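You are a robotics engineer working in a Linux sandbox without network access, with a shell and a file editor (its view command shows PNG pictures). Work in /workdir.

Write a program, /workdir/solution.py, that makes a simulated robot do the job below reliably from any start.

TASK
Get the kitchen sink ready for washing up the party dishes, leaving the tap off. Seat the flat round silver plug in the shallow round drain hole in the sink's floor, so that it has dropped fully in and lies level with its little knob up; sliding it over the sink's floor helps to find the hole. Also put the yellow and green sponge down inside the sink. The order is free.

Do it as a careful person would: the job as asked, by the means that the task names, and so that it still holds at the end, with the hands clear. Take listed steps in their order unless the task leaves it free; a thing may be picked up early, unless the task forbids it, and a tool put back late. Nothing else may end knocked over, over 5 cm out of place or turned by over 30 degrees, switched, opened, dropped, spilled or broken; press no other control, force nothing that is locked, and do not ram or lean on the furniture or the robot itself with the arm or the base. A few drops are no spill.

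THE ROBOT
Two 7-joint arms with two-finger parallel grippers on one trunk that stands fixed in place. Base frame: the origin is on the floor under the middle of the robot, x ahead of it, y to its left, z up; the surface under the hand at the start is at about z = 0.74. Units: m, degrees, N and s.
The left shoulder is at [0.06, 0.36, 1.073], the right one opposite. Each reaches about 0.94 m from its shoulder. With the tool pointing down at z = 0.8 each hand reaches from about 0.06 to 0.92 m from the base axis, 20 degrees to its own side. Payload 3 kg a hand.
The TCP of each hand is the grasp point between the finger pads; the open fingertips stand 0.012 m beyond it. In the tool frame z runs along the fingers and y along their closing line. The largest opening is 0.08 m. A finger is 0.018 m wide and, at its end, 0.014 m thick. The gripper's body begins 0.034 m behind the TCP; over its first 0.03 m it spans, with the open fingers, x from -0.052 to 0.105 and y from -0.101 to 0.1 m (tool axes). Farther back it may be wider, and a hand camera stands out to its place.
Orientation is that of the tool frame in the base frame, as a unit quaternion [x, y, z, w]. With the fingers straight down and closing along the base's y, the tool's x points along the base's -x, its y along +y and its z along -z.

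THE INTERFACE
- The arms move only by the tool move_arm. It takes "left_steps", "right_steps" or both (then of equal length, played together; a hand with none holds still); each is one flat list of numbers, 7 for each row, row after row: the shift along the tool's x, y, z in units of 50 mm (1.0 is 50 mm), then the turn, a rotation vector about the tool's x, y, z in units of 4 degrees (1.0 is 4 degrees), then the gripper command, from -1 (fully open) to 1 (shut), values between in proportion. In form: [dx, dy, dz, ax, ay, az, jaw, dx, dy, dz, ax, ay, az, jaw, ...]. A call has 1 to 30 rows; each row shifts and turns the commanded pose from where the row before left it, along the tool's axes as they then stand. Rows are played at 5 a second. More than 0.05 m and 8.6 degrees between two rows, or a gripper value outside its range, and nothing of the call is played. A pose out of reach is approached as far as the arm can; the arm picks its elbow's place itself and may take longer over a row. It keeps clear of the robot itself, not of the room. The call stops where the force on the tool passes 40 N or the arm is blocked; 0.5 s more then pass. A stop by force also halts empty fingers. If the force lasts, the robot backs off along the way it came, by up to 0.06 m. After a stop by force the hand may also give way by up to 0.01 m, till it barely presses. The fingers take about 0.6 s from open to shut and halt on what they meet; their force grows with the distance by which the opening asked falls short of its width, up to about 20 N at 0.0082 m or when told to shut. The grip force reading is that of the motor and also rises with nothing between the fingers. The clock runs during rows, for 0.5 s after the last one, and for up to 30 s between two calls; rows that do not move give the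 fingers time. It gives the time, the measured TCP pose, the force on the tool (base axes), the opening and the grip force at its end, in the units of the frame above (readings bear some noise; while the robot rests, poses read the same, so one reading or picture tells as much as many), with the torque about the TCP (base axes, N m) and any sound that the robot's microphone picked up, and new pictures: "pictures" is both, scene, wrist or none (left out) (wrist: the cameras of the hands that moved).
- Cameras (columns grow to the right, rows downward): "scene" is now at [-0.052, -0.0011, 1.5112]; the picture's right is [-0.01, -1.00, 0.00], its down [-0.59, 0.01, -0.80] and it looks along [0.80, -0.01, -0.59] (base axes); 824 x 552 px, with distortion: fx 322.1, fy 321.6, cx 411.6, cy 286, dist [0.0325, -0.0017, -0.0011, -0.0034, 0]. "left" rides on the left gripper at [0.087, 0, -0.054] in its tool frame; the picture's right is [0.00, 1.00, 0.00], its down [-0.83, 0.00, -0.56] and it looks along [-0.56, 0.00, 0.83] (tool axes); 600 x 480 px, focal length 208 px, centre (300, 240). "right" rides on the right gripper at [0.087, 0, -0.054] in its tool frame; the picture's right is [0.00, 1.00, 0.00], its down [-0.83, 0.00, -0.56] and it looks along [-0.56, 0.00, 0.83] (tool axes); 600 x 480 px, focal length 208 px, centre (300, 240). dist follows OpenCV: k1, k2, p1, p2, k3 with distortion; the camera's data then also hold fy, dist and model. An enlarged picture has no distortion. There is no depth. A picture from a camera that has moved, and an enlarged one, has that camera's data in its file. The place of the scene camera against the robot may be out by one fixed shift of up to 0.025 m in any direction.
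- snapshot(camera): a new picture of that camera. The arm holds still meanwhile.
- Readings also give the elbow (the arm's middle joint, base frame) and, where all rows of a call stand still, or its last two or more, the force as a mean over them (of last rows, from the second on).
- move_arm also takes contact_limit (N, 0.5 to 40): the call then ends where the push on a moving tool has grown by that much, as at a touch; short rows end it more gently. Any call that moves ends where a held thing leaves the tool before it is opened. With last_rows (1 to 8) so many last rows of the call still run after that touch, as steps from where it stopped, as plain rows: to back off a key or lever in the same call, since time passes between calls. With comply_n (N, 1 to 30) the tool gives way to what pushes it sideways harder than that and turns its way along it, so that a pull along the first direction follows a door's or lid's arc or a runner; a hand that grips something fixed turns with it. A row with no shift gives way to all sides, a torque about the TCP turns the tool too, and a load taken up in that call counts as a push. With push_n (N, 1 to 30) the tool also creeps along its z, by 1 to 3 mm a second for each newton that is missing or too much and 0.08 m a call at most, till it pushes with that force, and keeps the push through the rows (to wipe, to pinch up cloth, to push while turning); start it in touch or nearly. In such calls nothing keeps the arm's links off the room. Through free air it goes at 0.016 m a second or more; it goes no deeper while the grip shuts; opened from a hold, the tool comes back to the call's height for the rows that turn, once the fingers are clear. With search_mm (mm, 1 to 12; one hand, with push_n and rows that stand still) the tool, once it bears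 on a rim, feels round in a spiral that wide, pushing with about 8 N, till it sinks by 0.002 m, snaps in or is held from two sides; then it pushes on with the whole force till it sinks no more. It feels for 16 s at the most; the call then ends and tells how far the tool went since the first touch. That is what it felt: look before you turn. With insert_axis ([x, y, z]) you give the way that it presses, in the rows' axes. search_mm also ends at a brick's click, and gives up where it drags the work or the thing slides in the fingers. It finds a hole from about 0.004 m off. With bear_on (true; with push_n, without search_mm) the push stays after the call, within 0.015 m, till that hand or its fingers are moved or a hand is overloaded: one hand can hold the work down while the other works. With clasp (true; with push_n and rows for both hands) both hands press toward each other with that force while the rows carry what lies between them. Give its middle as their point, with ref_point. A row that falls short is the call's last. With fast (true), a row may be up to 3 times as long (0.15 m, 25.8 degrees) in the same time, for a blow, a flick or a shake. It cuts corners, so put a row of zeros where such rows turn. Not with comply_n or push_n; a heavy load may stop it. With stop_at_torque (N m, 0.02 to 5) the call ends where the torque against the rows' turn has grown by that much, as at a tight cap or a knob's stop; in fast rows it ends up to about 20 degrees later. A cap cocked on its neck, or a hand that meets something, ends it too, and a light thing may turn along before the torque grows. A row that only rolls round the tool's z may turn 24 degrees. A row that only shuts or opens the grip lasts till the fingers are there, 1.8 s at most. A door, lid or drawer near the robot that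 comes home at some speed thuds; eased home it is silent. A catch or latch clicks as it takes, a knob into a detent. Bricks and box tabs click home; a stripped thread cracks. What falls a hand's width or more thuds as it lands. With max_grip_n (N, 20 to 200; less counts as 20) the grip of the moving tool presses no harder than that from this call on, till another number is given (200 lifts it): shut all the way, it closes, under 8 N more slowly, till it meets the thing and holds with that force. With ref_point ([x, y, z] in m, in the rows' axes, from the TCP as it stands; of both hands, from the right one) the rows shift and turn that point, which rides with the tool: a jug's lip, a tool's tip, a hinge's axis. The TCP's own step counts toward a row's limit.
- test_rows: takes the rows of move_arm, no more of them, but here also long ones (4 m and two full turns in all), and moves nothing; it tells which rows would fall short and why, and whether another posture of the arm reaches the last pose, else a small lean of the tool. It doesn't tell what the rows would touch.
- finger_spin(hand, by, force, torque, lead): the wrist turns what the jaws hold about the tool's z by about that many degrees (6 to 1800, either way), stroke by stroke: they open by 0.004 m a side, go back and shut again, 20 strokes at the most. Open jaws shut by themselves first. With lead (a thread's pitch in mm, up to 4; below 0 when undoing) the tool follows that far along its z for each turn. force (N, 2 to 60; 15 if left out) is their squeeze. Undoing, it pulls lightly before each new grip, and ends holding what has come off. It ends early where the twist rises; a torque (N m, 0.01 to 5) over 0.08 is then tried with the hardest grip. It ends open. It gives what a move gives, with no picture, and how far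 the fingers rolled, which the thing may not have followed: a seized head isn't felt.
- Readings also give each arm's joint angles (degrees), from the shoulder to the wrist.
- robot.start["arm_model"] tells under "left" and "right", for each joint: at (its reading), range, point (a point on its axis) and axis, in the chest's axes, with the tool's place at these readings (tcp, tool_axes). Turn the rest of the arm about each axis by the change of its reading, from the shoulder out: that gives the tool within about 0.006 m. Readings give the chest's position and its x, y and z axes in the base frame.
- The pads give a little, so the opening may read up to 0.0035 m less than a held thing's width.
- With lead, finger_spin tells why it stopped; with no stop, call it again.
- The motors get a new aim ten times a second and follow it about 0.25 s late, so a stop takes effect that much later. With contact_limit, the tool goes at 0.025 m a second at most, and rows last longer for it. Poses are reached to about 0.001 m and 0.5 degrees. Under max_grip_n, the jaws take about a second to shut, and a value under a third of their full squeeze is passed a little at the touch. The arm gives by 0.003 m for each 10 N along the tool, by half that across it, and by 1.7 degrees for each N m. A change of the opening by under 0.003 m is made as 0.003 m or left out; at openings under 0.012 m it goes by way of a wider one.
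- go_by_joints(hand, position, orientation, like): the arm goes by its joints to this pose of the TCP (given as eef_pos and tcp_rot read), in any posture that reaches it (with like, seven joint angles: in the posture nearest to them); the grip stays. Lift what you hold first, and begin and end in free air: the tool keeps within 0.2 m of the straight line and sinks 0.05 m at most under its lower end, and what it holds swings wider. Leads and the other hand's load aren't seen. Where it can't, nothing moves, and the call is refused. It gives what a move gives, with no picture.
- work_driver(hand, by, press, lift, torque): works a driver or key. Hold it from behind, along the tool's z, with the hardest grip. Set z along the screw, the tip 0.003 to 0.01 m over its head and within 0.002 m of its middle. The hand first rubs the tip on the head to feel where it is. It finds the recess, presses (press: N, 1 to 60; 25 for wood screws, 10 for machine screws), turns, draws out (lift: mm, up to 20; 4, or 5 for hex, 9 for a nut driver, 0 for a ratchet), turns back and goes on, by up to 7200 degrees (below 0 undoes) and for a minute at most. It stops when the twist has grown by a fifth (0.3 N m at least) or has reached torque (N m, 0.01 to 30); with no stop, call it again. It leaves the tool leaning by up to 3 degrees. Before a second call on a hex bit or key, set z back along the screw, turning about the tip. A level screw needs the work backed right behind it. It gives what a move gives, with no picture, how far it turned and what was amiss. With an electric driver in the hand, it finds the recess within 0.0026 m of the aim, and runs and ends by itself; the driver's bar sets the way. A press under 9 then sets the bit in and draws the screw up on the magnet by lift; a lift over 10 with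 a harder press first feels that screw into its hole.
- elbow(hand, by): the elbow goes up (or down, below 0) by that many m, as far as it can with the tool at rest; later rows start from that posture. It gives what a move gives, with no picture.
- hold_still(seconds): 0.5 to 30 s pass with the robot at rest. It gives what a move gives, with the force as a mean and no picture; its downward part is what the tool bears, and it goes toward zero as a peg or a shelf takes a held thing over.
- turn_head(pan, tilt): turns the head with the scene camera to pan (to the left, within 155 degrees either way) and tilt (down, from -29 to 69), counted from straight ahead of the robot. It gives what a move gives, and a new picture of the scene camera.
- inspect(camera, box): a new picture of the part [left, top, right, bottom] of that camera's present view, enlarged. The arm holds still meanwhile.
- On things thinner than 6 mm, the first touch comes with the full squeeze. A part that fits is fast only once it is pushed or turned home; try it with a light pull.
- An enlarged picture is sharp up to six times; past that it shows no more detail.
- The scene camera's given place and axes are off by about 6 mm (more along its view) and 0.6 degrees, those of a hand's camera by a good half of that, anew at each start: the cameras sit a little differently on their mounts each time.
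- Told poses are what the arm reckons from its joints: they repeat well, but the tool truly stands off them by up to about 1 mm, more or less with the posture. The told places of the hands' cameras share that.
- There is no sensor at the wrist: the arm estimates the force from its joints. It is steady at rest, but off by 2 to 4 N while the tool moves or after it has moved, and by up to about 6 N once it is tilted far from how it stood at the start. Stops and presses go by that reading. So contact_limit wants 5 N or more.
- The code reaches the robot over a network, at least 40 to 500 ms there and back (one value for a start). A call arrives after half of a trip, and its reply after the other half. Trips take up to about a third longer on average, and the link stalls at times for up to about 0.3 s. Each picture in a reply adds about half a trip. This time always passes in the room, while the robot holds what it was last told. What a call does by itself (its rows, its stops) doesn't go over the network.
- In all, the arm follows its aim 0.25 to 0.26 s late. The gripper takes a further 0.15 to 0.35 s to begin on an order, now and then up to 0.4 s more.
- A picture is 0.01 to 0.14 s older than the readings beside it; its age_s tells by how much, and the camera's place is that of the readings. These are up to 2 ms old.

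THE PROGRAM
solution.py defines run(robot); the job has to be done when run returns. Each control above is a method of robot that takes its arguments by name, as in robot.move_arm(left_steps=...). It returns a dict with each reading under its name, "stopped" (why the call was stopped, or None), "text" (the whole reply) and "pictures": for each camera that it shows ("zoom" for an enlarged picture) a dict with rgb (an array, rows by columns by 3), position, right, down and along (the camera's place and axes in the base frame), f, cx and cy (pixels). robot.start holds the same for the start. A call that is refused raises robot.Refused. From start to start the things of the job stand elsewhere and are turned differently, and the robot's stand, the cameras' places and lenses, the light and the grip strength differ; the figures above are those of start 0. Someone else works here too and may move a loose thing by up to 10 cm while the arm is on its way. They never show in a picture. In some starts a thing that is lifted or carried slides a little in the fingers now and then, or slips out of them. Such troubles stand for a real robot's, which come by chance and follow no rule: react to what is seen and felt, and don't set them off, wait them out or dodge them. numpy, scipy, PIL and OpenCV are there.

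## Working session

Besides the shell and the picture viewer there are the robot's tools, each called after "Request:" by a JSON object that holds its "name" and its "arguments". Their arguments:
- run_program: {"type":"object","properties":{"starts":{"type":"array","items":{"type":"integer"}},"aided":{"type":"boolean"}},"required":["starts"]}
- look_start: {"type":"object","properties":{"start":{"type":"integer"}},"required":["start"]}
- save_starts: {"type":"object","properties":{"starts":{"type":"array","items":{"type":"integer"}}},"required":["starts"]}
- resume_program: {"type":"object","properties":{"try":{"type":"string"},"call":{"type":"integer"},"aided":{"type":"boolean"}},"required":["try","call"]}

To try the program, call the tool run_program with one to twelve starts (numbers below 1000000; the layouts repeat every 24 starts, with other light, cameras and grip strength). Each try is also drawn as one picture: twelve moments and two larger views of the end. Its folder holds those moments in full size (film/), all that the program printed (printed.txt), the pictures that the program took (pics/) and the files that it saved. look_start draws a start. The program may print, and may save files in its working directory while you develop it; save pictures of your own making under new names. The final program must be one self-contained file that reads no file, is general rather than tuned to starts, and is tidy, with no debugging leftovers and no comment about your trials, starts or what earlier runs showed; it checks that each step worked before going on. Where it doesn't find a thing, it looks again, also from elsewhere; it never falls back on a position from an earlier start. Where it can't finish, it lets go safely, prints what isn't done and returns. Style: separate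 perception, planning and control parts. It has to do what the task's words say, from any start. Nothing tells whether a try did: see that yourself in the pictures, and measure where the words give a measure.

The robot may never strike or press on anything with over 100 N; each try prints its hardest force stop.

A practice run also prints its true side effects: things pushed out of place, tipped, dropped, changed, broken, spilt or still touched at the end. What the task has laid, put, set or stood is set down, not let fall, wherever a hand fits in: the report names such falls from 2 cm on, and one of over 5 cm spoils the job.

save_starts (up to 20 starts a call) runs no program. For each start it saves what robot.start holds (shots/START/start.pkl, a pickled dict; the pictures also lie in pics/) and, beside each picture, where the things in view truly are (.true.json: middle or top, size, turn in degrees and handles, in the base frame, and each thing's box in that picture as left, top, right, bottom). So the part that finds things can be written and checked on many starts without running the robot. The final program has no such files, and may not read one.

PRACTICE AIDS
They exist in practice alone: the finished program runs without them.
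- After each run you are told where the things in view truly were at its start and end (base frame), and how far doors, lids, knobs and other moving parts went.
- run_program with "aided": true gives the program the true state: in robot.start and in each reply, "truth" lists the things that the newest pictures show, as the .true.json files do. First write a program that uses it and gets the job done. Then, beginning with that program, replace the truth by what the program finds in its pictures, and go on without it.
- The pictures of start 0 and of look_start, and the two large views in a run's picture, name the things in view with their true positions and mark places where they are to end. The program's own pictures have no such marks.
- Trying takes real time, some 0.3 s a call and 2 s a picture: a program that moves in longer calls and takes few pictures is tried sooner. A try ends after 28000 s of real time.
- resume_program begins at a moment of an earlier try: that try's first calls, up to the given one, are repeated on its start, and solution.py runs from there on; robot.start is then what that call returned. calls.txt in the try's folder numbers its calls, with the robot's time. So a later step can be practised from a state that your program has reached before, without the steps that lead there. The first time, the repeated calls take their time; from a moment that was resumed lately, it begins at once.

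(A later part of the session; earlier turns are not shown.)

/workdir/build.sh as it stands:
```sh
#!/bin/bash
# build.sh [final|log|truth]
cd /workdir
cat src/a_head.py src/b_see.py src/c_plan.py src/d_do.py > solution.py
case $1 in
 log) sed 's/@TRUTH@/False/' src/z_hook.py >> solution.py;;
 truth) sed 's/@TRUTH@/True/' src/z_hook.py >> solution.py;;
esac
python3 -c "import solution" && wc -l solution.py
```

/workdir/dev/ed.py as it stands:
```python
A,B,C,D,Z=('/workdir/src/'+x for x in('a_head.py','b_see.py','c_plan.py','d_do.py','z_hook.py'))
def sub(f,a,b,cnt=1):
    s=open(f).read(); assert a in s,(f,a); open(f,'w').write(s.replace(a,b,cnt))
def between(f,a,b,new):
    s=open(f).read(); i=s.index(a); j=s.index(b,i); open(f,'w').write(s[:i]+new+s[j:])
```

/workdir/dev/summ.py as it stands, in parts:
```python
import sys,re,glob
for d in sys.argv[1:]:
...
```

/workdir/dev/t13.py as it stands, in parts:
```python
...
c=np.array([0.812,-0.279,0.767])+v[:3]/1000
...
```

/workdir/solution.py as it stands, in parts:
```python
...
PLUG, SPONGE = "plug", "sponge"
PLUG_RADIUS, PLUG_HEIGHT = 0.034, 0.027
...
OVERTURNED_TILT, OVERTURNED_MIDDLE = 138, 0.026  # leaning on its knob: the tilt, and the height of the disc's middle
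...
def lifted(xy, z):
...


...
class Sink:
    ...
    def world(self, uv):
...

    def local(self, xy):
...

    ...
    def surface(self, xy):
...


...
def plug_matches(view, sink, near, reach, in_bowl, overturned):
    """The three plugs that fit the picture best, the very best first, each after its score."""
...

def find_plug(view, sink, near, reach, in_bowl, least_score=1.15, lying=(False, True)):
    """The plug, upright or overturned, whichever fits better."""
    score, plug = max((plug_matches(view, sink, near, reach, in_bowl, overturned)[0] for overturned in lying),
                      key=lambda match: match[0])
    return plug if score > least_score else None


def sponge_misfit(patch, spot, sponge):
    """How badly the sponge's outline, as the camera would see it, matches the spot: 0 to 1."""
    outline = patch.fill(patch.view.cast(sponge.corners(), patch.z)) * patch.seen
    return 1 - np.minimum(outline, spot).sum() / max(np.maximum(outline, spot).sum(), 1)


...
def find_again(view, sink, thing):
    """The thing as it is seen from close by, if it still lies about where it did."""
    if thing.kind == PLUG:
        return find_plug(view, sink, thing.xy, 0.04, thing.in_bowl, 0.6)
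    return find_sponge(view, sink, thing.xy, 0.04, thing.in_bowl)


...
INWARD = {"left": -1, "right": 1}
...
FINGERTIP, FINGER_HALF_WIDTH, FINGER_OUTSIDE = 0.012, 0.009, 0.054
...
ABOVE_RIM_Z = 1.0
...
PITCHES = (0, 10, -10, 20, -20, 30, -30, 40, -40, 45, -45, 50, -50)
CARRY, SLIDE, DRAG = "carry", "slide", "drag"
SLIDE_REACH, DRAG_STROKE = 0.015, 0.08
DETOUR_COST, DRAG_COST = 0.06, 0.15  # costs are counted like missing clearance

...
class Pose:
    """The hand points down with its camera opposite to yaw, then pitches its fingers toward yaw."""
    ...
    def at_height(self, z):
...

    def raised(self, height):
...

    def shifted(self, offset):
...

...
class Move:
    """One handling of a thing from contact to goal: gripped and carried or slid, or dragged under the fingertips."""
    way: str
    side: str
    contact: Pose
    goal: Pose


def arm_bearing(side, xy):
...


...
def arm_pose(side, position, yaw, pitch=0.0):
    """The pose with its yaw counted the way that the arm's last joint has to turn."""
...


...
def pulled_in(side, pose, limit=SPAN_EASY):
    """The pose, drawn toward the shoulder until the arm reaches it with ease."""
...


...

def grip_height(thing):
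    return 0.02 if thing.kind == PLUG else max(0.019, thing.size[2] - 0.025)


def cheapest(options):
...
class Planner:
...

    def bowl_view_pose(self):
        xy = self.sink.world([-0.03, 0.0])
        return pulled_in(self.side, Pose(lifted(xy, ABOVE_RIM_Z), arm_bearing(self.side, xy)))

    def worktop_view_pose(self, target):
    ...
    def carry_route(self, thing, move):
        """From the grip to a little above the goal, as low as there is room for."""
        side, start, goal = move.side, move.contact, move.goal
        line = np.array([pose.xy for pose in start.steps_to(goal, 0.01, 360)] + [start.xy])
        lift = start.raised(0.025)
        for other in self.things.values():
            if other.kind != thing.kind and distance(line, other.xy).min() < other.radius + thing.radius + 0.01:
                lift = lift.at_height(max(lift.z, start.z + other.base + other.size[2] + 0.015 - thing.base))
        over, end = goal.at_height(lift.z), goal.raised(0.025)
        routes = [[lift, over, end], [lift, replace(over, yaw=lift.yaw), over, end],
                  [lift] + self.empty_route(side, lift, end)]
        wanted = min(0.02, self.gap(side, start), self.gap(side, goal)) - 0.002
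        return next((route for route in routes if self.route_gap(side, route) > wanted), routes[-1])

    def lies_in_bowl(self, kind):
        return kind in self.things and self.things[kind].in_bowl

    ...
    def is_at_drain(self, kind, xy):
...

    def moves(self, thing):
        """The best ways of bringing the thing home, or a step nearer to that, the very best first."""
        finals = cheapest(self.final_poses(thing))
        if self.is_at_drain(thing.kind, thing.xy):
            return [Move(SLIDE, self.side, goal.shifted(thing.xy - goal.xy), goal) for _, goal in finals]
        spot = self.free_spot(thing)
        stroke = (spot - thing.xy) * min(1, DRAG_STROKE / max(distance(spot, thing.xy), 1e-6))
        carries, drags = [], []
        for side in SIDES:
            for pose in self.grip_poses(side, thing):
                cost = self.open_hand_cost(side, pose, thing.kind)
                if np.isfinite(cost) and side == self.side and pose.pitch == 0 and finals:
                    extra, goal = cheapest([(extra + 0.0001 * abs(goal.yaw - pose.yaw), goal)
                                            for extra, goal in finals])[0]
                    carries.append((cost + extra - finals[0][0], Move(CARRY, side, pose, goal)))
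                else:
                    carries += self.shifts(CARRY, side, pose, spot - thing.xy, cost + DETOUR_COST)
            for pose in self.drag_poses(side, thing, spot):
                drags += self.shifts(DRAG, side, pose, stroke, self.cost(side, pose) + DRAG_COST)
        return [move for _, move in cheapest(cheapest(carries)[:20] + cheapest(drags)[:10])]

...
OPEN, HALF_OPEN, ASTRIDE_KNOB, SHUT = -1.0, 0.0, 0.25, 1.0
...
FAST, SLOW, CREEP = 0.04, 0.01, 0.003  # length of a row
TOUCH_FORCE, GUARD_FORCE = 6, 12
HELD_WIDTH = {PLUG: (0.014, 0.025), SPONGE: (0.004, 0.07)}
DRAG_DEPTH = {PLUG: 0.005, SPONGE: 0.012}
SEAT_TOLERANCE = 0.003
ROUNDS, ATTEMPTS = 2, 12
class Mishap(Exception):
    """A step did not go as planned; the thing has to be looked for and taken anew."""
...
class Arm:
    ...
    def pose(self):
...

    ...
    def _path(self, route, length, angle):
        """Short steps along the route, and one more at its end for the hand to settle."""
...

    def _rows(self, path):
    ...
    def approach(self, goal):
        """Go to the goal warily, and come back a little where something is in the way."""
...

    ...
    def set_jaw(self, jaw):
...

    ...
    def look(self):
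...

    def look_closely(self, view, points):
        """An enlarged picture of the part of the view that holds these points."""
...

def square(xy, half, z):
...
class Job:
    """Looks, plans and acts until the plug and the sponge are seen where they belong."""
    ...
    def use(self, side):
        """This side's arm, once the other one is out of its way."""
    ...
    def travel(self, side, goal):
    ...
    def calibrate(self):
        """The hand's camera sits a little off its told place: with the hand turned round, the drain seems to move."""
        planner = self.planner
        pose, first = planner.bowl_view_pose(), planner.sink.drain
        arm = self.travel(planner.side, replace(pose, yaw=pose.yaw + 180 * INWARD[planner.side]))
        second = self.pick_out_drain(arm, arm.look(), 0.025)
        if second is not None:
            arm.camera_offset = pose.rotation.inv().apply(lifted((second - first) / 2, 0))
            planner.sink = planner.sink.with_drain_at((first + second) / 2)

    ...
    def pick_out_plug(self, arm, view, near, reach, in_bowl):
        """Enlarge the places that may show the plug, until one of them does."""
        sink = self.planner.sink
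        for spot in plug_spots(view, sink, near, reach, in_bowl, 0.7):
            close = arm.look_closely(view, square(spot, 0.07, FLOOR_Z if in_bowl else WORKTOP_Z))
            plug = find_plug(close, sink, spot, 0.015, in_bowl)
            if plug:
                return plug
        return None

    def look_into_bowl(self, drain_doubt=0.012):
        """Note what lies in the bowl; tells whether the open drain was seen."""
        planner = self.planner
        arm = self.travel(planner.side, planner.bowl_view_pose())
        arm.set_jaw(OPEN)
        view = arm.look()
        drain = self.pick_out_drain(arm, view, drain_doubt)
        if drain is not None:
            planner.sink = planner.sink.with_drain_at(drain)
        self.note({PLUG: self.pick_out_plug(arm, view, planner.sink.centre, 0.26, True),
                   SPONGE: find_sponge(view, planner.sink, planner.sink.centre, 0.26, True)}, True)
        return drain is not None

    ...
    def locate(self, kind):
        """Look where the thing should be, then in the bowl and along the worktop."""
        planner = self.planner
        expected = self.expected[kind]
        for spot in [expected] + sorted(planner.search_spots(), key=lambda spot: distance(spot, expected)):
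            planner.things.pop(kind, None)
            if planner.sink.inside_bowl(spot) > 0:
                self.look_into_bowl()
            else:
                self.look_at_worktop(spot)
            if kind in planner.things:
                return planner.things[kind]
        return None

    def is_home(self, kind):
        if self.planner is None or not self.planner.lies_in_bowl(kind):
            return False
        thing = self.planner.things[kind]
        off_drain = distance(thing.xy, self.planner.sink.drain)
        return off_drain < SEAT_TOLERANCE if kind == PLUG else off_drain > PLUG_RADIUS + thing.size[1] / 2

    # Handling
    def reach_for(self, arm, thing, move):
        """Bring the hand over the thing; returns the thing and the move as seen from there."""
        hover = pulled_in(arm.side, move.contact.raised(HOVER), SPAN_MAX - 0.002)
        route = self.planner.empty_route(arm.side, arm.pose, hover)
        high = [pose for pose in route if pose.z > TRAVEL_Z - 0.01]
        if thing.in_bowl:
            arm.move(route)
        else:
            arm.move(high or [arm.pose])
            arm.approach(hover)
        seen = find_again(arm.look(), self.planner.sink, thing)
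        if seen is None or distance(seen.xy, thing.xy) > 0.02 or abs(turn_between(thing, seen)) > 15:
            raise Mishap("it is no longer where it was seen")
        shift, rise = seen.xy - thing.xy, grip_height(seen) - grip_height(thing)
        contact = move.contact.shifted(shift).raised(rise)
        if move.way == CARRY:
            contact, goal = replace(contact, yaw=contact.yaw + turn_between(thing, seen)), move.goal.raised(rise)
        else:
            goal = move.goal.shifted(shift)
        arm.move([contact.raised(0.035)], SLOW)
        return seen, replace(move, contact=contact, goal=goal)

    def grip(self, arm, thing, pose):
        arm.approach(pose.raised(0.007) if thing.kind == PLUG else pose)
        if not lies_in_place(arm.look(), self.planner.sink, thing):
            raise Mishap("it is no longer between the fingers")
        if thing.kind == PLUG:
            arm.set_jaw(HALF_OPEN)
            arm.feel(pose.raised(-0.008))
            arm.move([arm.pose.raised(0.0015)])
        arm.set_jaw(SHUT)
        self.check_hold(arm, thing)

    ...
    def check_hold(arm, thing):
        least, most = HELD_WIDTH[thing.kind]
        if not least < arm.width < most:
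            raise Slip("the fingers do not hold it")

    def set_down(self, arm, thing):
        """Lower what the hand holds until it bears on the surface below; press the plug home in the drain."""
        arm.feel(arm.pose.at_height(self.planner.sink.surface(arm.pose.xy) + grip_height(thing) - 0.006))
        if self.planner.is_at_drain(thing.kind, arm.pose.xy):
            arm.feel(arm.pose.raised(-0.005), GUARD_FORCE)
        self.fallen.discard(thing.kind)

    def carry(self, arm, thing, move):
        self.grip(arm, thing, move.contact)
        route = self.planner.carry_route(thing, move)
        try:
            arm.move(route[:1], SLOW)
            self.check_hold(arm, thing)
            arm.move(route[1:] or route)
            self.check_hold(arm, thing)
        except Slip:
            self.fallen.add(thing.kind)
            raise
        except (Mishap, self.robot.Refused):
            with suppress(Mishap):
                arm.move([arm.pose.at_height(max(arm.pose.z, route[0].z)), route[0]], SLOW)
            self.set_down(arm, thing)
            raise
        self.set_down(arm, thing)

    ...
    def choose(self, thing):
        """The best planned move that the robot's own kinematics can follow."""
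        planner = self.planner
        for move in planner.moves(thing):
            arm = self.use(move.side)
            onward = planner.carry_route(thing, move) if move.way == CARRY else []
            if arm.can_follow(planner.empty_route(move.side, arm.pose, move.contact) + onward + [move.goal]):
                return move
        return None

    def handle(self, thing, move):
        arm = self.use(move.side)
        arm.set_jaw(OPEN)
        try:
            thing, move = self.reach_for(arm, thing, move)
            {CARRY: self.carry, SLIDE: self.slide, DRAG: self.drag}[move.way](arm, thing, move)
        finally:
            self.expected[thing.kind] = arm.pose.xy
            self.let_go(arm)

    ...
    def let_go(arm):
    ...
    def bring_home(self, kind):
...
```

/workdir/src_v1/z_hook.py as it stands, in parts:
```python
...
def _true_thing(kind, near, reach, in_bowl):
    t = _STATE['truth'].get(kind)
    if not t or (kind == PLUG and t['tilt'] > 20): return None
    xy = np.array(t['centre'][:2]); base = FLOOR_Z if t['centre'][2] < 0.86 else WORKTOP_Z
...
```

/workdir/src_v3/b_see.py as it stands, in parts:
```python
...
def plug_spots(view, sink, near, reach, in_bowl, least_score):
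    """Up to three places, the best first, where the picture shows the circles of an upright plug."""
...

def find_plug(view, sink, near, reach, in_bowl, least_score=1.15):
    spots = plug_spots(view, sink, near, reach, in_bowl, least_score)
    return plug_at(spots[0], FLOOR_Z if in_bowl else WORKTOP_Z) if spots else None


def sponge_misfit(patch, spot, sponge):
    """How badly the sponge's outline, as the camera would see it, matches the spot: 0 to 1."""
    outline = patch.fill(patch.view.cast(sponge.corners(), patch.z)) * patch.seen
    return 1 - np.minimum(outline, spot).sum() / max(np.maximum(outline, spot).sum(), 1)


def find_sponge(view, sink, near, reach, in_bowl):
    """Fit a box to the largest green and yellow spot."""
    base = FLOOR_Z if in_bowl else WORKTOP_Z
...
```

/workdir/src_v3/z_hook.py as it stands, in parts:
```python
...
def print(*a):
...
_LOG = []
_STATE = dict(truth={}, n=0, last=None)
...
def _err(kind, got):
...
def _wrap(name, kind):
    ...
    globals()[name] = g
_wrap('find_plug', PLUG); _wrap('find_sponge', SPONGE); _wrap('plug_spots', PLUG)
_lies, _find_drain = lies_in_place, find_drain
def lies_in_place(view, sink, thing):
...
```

```bash
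cd /workdir && python3 - <<'E'
import sys; sys.path.insert(0,'dev')
from ed import *
between(B,'def find_plug(','def sponge_misfit(','''def find_plug(view, sink, near, reach, in_bowl, least_score=1.15):
    score, plug = plug_matches(view, sink, near, reach, in_bowl, False)[0]
    return plug if score > least_score else None


def identify_plug(view, sink, near, in_bowl):
    """The plug in an enlarged picture of this place, upright or overturned, whichever fits better."""
    matches = [plug_matches(view, sink, near, 0.015, in_bowl, overturned)[0] for overturned in (False, True)]
    score, plug = max(matches, key=lambda match: match[0])
    return plug if score > (0.9 if plug.overturned else 1.15) else None


''')
sub(C,'''CARRY, SLIDE, DRAG = "carry", "slide", "drag"
SLIDE_REACH, DRAG_STROKE = 0.015, 0.08
''','''CARRY, TURN_OVER, SLIDE, DRAG = "carry", "turn over", "slide", "drag"
SLIDE_REACH, DRAG_STROKE = 0.015, 0.08
SWEEP_U, SWEEP_Z = (-0.12, -0.235), 0.929  # out over the bowl's front rim, with the fingertips just clear of it
''')
sub(C,'''    """One handling of a thing from contact to goal: gripped and carried or slid, or dragged under the fingertips."""
''','''    """One handling of a thing from contact to goal: gripped, or dragged under the fingertips."""
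''')
sub(C,'''def grip_height(thing):
''','''def grip_height(thing):
    if thing.overturned:
        return OVERTURNED_MIDDLE + 0.002
''')
sub(C,'''    def bowl_view_pose(self):
        xy = self.sink.world([-0.03, 0.0])
        return pulled_in(self.side, Pose(lifted(xy, ABOVE_RIM_Z), arm_bearing(self.side, xy)))
''','''    def bowl_view_pose(self, turned=False):
        xy = self.sink.world([-0.03, 0.0])
        yaw = arm_bearing(self.side, xy) + (180 * INWARD[self.side] if turned else 0)
        return pulled_in(self.side, Pose(lifted(xy, ABOVE_RIM_Z), yaw))
''')
sub(C,'''        side, start, goal = move.side, move.contact, move.goal
''','''        if move.way == TURN_OVER:
            return self.turning_route(thing, move)
        side, start, goal = move.side, move.contact, move.goal
''')
sub(C,'''    def lies_in_bowl(self, kind):
''','''    def turning_route(self, plug, move):
        """By way of the rim, which catches the plug's low edge and swings it round between the fingers."""
        yaw = self.sink.yaw + move.contact.yaw - plug.yaw
        start, end = (arm_pose(move.side, lifted(self.sink.world([u, 0.0]), SWEEP_Z), yaw) for u in SWEEP_U)
        return (self.carry_route(plug, Move(CARRY, move.side, move.contact, start)) + [start, end]
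                + self.carry_route(plug, Move(CARRY, move.side, end, move.goal)))

    def lies_in_bowl(self, kind):
''')
sub(C,'''        if thing.kind == PLUG:
            yaws = arm_bearing(side, thing.xy) + np.arange(0, 360, 15)
''','''        """The sponge is taken across its width, the plug by its knob or, when overturned, across its disc."""
        if thing.kind == PLUG and not thing.overturned:
            yaws = arm_bearing(side, thing.xy) + np.arange(0, 360, 15)
''')
sub(C,'''            if thing.kind == PLUG:
                away =''','''            if thing.overturned:
                tip = lifted(thing.xy, thing.base + OVERTURNED_MIDDLE)
            elif thing.kind == PLUG:
                away =''')
sub(C,'''        if self.is_at_drain(thing.kind, thing.xy):
''','''        if self.is_at_drain(thing.kind, thing.xy) and not thing.overturned:
''')
sub(C,'''                    carries.append((cost + extra - finals[0][0], Move(CARRY, side, pose, goal)))
''','''                    way = TURN_OVER if thing.overturned else CARRY
                    carries.append((cost + extra - finals[0][0], Move(way, side, pose, goal)))
''')
sub(D,'''HELD_WIDTH = {PLUG: (0.014, 0.025), SPONGE: (0.004, 0.07)}
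''','''HELD_WIDTH = {PLUG: (0.014, 0.025), SPONGE: (0.004, 0.07)}
DISC_WIDTH = (0.058, 0.072)
''')
sub(D,'''        pose, first = planner.bowl_view_pose(), planner.sink.drain
        arm = self.travel(planner.side, replace(pose, yaw=pose.yaw + 180 * INWARD[planner.side]))
''','''        pose, first = planner.bowl_view_pose(), planner.sink.drain
        arm = self.travel(planner.side, planner.bowl_view_pose(turned=True))
''')
between(D,'        for spot in plug_spots(','        return None','''        for overturned in (False, True):
            for score, guess in plug_matches(view, sink, near, reach, in_bowl, overturned):
                if score > 0.7:
                    close = arm.look_closely(view, square(guess.xy, 0.07, guess.base))
                    plug = identify_plug(close, sink, guess.xy, in_bowl)
                    if plug:
                        return plug
''')
sub(D,'def look_into_bowl(self, drain_doubt=0.012):','def look_into_bowl(self, drain_doubt=0.012, turned=False):')
sub(D,'''        arm = self.travel(planner.side, planner.bowl_view_pose())
''','''        arm = self.travel(planner.side, planner.bowl_view_pose(turned))
''')
sub(D,'''                self.look_into_bowl()
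            else:
''','''                self.look_into_bowl()
                if kind not in planner.things:
                    self.look_into_bowl(turned=True)
            else:
''')
sub(D,'''        return off_drain < SEAT_TOLERANCE if kind == PLUG else off_drain > PLUG_RADIUS + thing.size[1] / 2
''','''        if kind == PLUG:
            return off_drain < SEAT_TOLERANCE and not thing.overturned
        return off_drain > PLUG_RADIUS + thing.size[1] / 2
''')
sub(D,'''        seen = find_again(arm.look(), self.planner.sink, thing)
''','''        # From here an overturned plug may show only its edge, so the grip has to tell whether it is still there.
        seen = thing if thing.overturned else find_again(arm.look(), self.planner.sink, thing)
''')
sub(D,'''        if move.way == CARRY:
            contact, goal =''','''        if move.way in (CARRY, TURN_OVER):
            contact, goal =''')
between(D,'    def grip(self, arm, thing, pose):','            arm.set_jaw(HALF_OPEN)','''    def grip(self, arm, thing, pose):
        by_knob = thing.kind == PLUG and not thing.overturned
        arm.approach(pose.raised(0.007) if by_knob else pose)
        if not (thing.overturned or lies_in_place(arm.look(), self.planner.sink, thing)):
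            raise Mishap("it is no longer between the fingers")
        if by_knob:
''')
sub(D,'least, most = HELD_WIDTH[thing.kind]','least, most = DISC_WIDTH if thing.overturned else HELD_WIDTH[thing.kind]')
sub(D,'self.planner.sink.surface(arm.pose.xy) + grip_height(thing) - 0.006))','self.planner.sink.surface(arm.pose.xy) + FINGERTIP))')
sub(D,'arm.move(route[1:] or route)','arm.move(route[1:], SLOW if move.way == TURN_OVER else FAST)')
sub(D,'if move.way == CARRY else []','if move.way in (CARRY, TURN_OVER) else []')
sub(D,'{CARRY: self.carry, SLIDE:','{CARRY: self.carry, TURN_OVER: self.carry, SLIDE:')
sub(Z,"_wrap('plug_spots', PLUG)","""
_ident = identify_plug
def identify_plug(view, sink, near, in_bowl):
    got = _ident(view, sink, near, in_bowl); _LOG[-1]['calls'].append(('find_plug', sink.centre, sink.yaw, near, 0.015, in_bowl))
    print('    see #%d' % _STATE['n'], 'plug zoom', 'bowl' if in_bowl else 'top', got and (np.round(got.xy, 4), got.overturned, got.yaw), _err(PLUG, got)); return got""")
E
sed -i 's/_wrap(.find_sponge., SPONGE); $/_wrap("find_sponge", SPONGE)/' src/z_hook.py
cat > dev/exp_drop.py <<'E'


# ---- dev: after the job, drop the plug into the bowl again and again, and let the job recover it
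def _drops(robot, job, n=NDROPS):
    rng = np.random.default_rng(SEED)
    pl = job.planner
    def truth():
        t = _STATE['truth'].get('plug', {}); c = t.get('centre')
        return c and (np.round(pl.sink.local(c[:2]), 3).tolist(), c[2], t.get('tilt'))
    for k in range(n):
        if not job.is_home(PLUG): print('NOT HOME, stop'); return
        thing = pl.things[PLUG]; move = job.choose(thing); arm = job.use(move.side)
        try:
            thing, move = job.reach_for(arm, thing, move); job.grip(arm, thing, move.contact)
            up = arm.pose.at_height(0.955)
            s = rng.choice([-1, 1, 1]) * -INWARD[pl.side] * -1 * -1
            a = pl.sink.world([rng.uniform(-0.12, 0.0), s * rng.uniform(0.17, 0.25)]); b = a + (pl.sink.drain - a) * 0.85
            arm.move([up, up.shifted(a - up.xy)])
            rows = arm._rows(arm._path([up.shifted(b - up.xy)], FAST, 7))[arm.side + '_steps']
            for i in range(6 + 7 * int(rng.integers(0, 2)), len(rows), 7): rows[i] = -1.0
            arm.reading = robot.move_arm(**{arm.side + '_steps': rows}); arm.aim = arm.measured; arm.jaw = OPEN
        except Mishap as e: print('drop', e)
        job.let_go(arm); job.expected[PLUG] = arm.pose.xy; job.fallen.add(PLUG)
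        job.travel(pl.side, pl.bowl_view_pose()).look(); t0 = arm.reading['time']
        print('DROP', k, 'call', _STATE['n'], 'landed', truth())
        pl.things.pop(PLUG)
        job.bring_home(PLUG)
        print('=> home' if job.is_home(PLUG) else '=> FAIL', truth(), 'took %.0f s' % (job.arms[pl.side].reading['time'] - t0))
_work = Job.work
def _w(self):
    _work(self); _drops(self.robot, self)
Job.work = _w
E
./build.sh log; tail -32 solution.py | head -20
```

```text
1370 solution.py
    globals()[name] = g
_wrap('find_plug', PLUG); _wrap("find_sponge", SPONGE)
_ident = identify_plug
def identify_plug(view, sink, near, in_bowl):
    got = _ident(view, sink, near, in_bowl); _LOG[-1]['calls'].append(('find_plug', sink.centre, sink.yaw, near, 0.015, in_bowl))
    print('    see #%d' % _STATE['n'], 'plug zoom', 'bowl' if in_bowl else 'top', got and (np.round(got.xy, 4), got.overturned, got.yaw), _err(PLUG, got)); return got
_lies, _find_drain = lies_in_place, find_drain
def lies_in_place(view, sink, thing):
    ok = _lies(view, sink, thing); _LOG[-1]['calls'].append(('place', sink.centre, sink.yaw, thing.__dict__, 0, thing.in_bowl))
    print('    in place', thing.kind, ok, _err(thing.kind, thing)); return ok
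def find_drain(view, sink, reach, *a):
    got = _find_drain(view, sink, reach, *a); t = _STATE['truth'].get('kitchen sink plug hole')
    if a: return got
    if t: _STATE['drain'] = np.array(t['top'][:2])
    true = _STATE.get('drain')
    _LOG[-1]['calls'].append(('drain', sink.centre, sink.yaw, sink.drain, reach, True))
    print('    see drain', None if got is None else np.round(got, 4), 'err', None if got is None or true is None else np.round((got - true) * 1000, 1))
    return got
_vw = Arm._view
def _view(self, picture):
```

Request:
{"name": "resume_program", "arguments": {"try": "024_start305", "call": 71, "aided": true}}

```text
start 305: the program ran to its end; ended at 363 s after 109 calls; force stops 0; side effects: none; picture: runs/027_start305/film.png
truly, at the start (base frame, m): plug middle [0.758, 0.111, 0.923], turned 57.0 degrees; kitchen sink plug hole top [0.823, -0.34, 0.74], turned -90.0 degrees; sponge middle [0.61, 0.13, 0.926]; sink bowl inside top [0.793, -0.34, 0.74], turned -90.0 degrees; induction plate heat dial middle [0.577, 0.41, 0.947], turned to 210.0 degrees (shut 210.0, open 0.0); saucepan middle [0.701, 0.448, 1.024], turned -150.0 degrees; saucepan lid middle [0.773, 0.49, 1.09], turned -150.0 degrees; induction plate middle [0.753, 0.49, 0.942], turned -90.0 degrees; top left drawer middle [0.725, 0.353, 0.778], slid to 0.0 (shut 0.0, open 0.475)
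truly, at the end (base frame, m): plug middle [0.823, -0.341, 0.753], turned -67.0 degrees; kitchen sink plug hole top [0.823, -0.34, 0.74], turned -90.0 degrees; sponge middle [0.798, -0.474, 0.756]; sink bowl inside top [0.793, -0.34, 0.74], turned -90.0 degrees; induction plate heat dial middle [0.577, 0.41, 0.947], turned to 210.0 degrees (shut 210.0, open 0.0)
truly, parts that move: induction plate heat dial turns from 210 (shut) to 0 (open) degrees: 210 at the start, 210 to 210 on the way, 210 at the end; top left drawer slides from 0 (shut) to 475 (open) mm: 0 at the start, 0 to 0 on the way, 0 at the end; tap lever turns from 0 (shut) to 40 (open) degrees: 0 at the start, 0 to 0 on the way, 0 at the end; tap spout turns from 0 (shut) to 60 (open) degrees: 60 at the start, 60 to 60 on the way, 60 at the end; second left drawer slides from 0 (shut) to 475 (open) mm: 0 at the start, 0 to 0 on the way, 0 at the end; right sink cupboard door turns from 0 (shut) to 94 (open) degrees: 0 at the start, 0 to 0 on the way, 0 at the end
Trying the plug again: it slipped out of the fingers.
The plug is seated in the drain and the sponge lies in the sink.
```

```bash
cd /workdir && python3 dev/summ.py runs/027_start305; ./build.sh log; sed 's/NDROPS/14/; s/SEED/1/' dev/exp_drop.py >> solution.py; python3 -c "import solution"
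```

```text
== runs/027_start305
   plug right turn over [ 0.812 -0.279 0.768] y20 p0 -> [ 0.824 -0.34 0.768] y16 p0 gaps 0.050 0.050
      LOST  #25 t191.7 r rows 4 -> [0.8114, -0.2787, 0.7928] w 0.0502 F [-0.6, 0.7, -1.4] E [0.37, -0.33, 
   plug right turn over [ 0.853 -0.26 0.768] y20 p0 -> [ 0.823 -0.34 0.768] y16 p0 gaps 0.041 0.050
   plug right slide [ 0.819 -0.341 0.76 ] y1 p0 -> [ 0.823 -0.34 0.76 ] y1 p0 gaps 0.050 0.050
   sponge right carry [0.608 0.127 0.929] y-14 p0 -> [ 0.796 -0.471 0.759] y-74 p0 gaps 0.046 0.033
   > The plug is seated in the drain and the sponge lies in the sink.
1370 solution.py
```

Request:
{"name": "run_program", "arguments": {"starts": [203,7], "aided": true}}

```text
start 203: the program ran to its end; ended at 601 s after 292 calls; force stops 0; side effects: scoop was pushed out of place; kitchen sink drain1 plug was dropped, not set down; picture: runs/028_start203/film.png
truly, at the start (base frame, m): plug middle [0.729, 0.037, 0.923], turned 145.0 degrees; kitchen sink plug hole top [0.823, -0.29, 0.74], turned -90.0 degrees; sponge middle [0.553, 0.229, 0.926]; sink bowl inside top [0.793, -0.29, 0.74], turned -90.0 degrees; induction plate heat dial middle [0.577, 0.46, 0.947], turned to 210.0 degrees (shut 210.0, open 0.0); dish cloth middle [0.958, 0.21, 0.913], its own corners [[0.882, 0.287, 0.911], [0.881, 0.28, 0.913], [0.885, 0.281, 0.914], [0.889, 0.284, 0.916]], 27% lying open; saucepan lid middle [0.773, 0.54, 1.09], turned -150.0 degrees; saucepan middle [0.701, 0.498, 1.024], turned -150.0 degrees; induction plate middle [0.753, 0.54, 0.942], turned -90.0 degrees
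truly, at the end (base frame, m): plug middle [0.815, -0.353, 0.772], turned 147.0 degrees; kitchen sink plug hole top [0.823, -0.29, 0.74], turned -90.0 degrees; sponge middle [0.8, -0.419, 0.756]; sink bowl inside top [0.793, -0.29, 0.74], turned -90.0 degrees; induction plate heat dial middle [0.577, 0.46, 0.947], turned to 210.0 degrees (shut 210.0, open 0.0)
truly, parts that move: induction plate heat dial turns from 210 (shut) to 0 (open) degrees: 210 at the start, 210 to 210 on the way, 210 at the end; tap lever turns from 0 (shut) to 40 (open) degrees: 0 at the start, 0 to 0 on the way, 0 at the end; tap spout turns from 0 (shut) to 60 (open) degrees: 60 at the start, 60 to 60 on the way, 60 at the end; top left drawer slides from 0 (shut) to 475 (open) mm: 0 at the start, 0 to 0 on the way, 0 at the end; second left drawer slides from 0 (shut) to 475 (open) mm: 0 at the start, 0 to 0 on the way, 0 at the end; right sink cupboard door turns from 0 (shut) to 94 (open) degrees: 0 at the start, 0 to 0 on the way, 0 at the end; top right drawer slides from 0 (shut) to 475 (open) mm: 0 at the start, 0 to 0 on the way, 0 at the end; second right drawer slides from 0 (shut) to 475 (open) mm: 0 at the start, 0 to 0 on the way, 0 at the end
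Trying the plug again: it is no longer where it was seen.
DROP 0 call 112 landed ([0.021, -0.062], 0.772, 43)
Trying the plug again: the fingers do not hold it.
Trying the plug again: the fingers do not hold it.
Trying the plug again: the fingers do not hold it.
Trying the plug again: the fingers do not hold it.
Trying the plug again: the fingers do not hold it.
Trying the plug again: the fingers do not hold it.
Trying the plug again: the fingers do not hold it.
=> FAIL ([0.021, -0.062], 0.772, 43) took 374 s
NOT HOME, stop
Not done: the plug is not seated in the drain.

start 7: the program ran to its end; ended at 243 s after 128 calls; force stops 0; side effects: none; picture: runs/028_start7/film.png
truly, at the start (base frame, m): plug middle [0.458, 0.489, 0.923], turned -148.0 degrees; kitchen sink plug hole top [0.822, 0.342, 0.74], turned -45.0 degrees; sponge middle [0.3, 0.499, 0.926]; sink bowl inside top [0.801, 0.32, 0.74], turned -45.0 degrees; induction plate heat dial middle [0.118, 0.698, 0.947], turned to 210.0 degrees (shut 210.0, open 0.0); saucepan middle [0.179, 0.813, 1.024], turned -105.0 degrees; dish cloth middle [0.564, 0.791, 0.913], its own corners [[0.456, 0.791, 0.911], [0.46, 0.786, 0.913], [0.463, 0.789, 0.914], [0.463, 0.794, 0.916]], 27% lying open; saucepan lid middle [0.2, 0.893, 1.09], turned -105.0 degrees; top left drawer middle [0.263, 0.762, 0.778], slid to 0.0 (shut 0.0, open 0.475)
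truly, at the end (base frame, m): plug middle [0.845, 0.477, 0.771], turned -81.0 degrees; kitchen sink plug hole top [0.822, 0.342, 0.74], turned -45.0 degrees; sponge middle [0.715, 0.385, 0.756]; sink bowl inside top [0.801, 0.32, 0.74], turned -45.0 degrees
truly, parts that move: induction plate heat dial turns from 210 (shut) to 0 (open) degrees: 210 at the start, 210 to 210 on the way, 210 at the end; top left drawer slides from 0 (shut) to 475 (open) mm: 0 at the start, 0 to 0 on the way, 0 at the end; tap lever turns from 0 (shut) to 40 (open) degrees: 0 at the start, 0 to 0 on the way, 0 at the end; tap spout turns from 0 (shut) to 60 (open) degrees: 60 at the start, 60 to 60 on the way, 60 at the end; second left drawer slides from 0 (shut) to 475 (open) mm: 0 at the start, 0 to 0 on the way, 0 at the end; left sink cupboard door turns from 0 (shut) to 94 (open) degrees: 0 at the start, 0 to 0 on the way, 0 at the end
Trying the plug again: it slipped out of the fingers.
Trying the plug again: it is no longer where it was seen.
DROP 0 call 120 landed ([0.142, 0.08], 0.771, 39)
Neither hand can get at the plug.
=> FAIL ([0.142, 0.08], 0.771, 39) took 1 s
NOT HOME, stop
Not done: the plug is not seated in the drain.
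```

```bash
cd /workdir && ls runs | tail -12 && ls runs/028_start203 runs/028_start203/film && cat runs/028_start203/printed.txt | tail -60 && cat dev/exp_drop.py
```

```text
023_start220
024_start296
024_start297
024_start305
024_start312
024_start316
024_start319
025_start305
026_start305
027_start305
028_start203
028_start7
runs/028_start203:
calls.txt
film
film.png
log.pkl
pics
printed.txt
solution.py
trace.txt

runs/028_start203/film:
00_0s.png
01_22s.png
02_54s.png
03_82s.png
04_110s.png
05_146s.png
06_199s.png
07_254s.png
08_327s.png
09_407s.png
10_505s.png
11_601s.png
Trying the plug again: it is no longer where it was seen.
DROP 0 call 112 landed ([0.021, -0.062], 0.772, 43)
Trying the plug again: the fingers do not hold it.
Trying the plug again: the fingers do not hold it.
Trying the plug again: the fingers do not hold it.
Trying the plug again: the fingers do not hold it.
Trying the plug again: the fingers do not hold it.
Trying the plug again: the fingers do not hold it.
Trying the plug again: the fingers do not hold it.
=> FAIL ([0.021, -0.062], 0.772, 43) took 374 s
NOT HOME, stop
Not done: the plug is not seated in the drain.


# ---- dev: after the job, drop the plug into the bowl again and again, and let the job recover it
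def _drops(robot, job, n=NDROPS):
    rng = np.random.default_rng(SEED)
    pl = job.planner
    def truth():
        t = _STATE['truth'].get('plug', {}); c = t.get('centre')
        return c and (np.round(pl.sink.local(c[:2]), 3).tolist(), c[2], t.get('tilt'))
    for k in range(n):
        if not job.is_home(PLUG): print('NOT HOME, stop'); return
        thing = pl.things[PLUG]; move = job.choose(thing); arm = job.use(move.side)
        try:
            thing, move = job.reach_for(arm, thing, move); job.grip(arm, thing, move.contact)
            up = arm.pose.at_height(0.955)
            s = rng.choice([-1, 1, 1]) * -INWARD[pl.side] * -1 * -1
            a = pl.sink.world([rng.uniform(-0.12, 0.0), s * rng.uniform(0.17, 0.25)]); b = a + (pl.sink.drain - a) * 0.85
            arm.move([up, up.shifted(a - up.xy)])
            rows = arm._rows(arm._path([up.shifted(b - up.xy)], FAST, 7))[arm.side + '_steps']
            for i in range(6 + 7 * int(rng.integers(0, 2)), len(rows), 7): rows[i] = -1.0
            arm.reading = robot.move_arm(**{arm.side + '_steps': rows}); arm.aim = arm.measured; arm.jaw = OPEN
        except Mishap as e: print('drop', e)
        job.let_go(arm); job.expected[PLUG] = arm.pose.xy; job.fallen.add(PLUG)
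        job.travel(pl.side, pl.bowl_view_pose()).look(); t0 = arm.reading['time']
        print('DROP', k, 'call', _STATE['n'], 'landed', truth())
        pl.things.pop(PLUG)
        job.bring_home(PLUG)
        print('=> home' if job.is_home(PLUG) else '=> FAIL', truth(), 'took %.0f s' % (job.arms[pl.side].reading['time'] - t0))
_work = Job.work
def _w(self):
    _work(self); _drops(self.robot, self)
Job.work = _w
```

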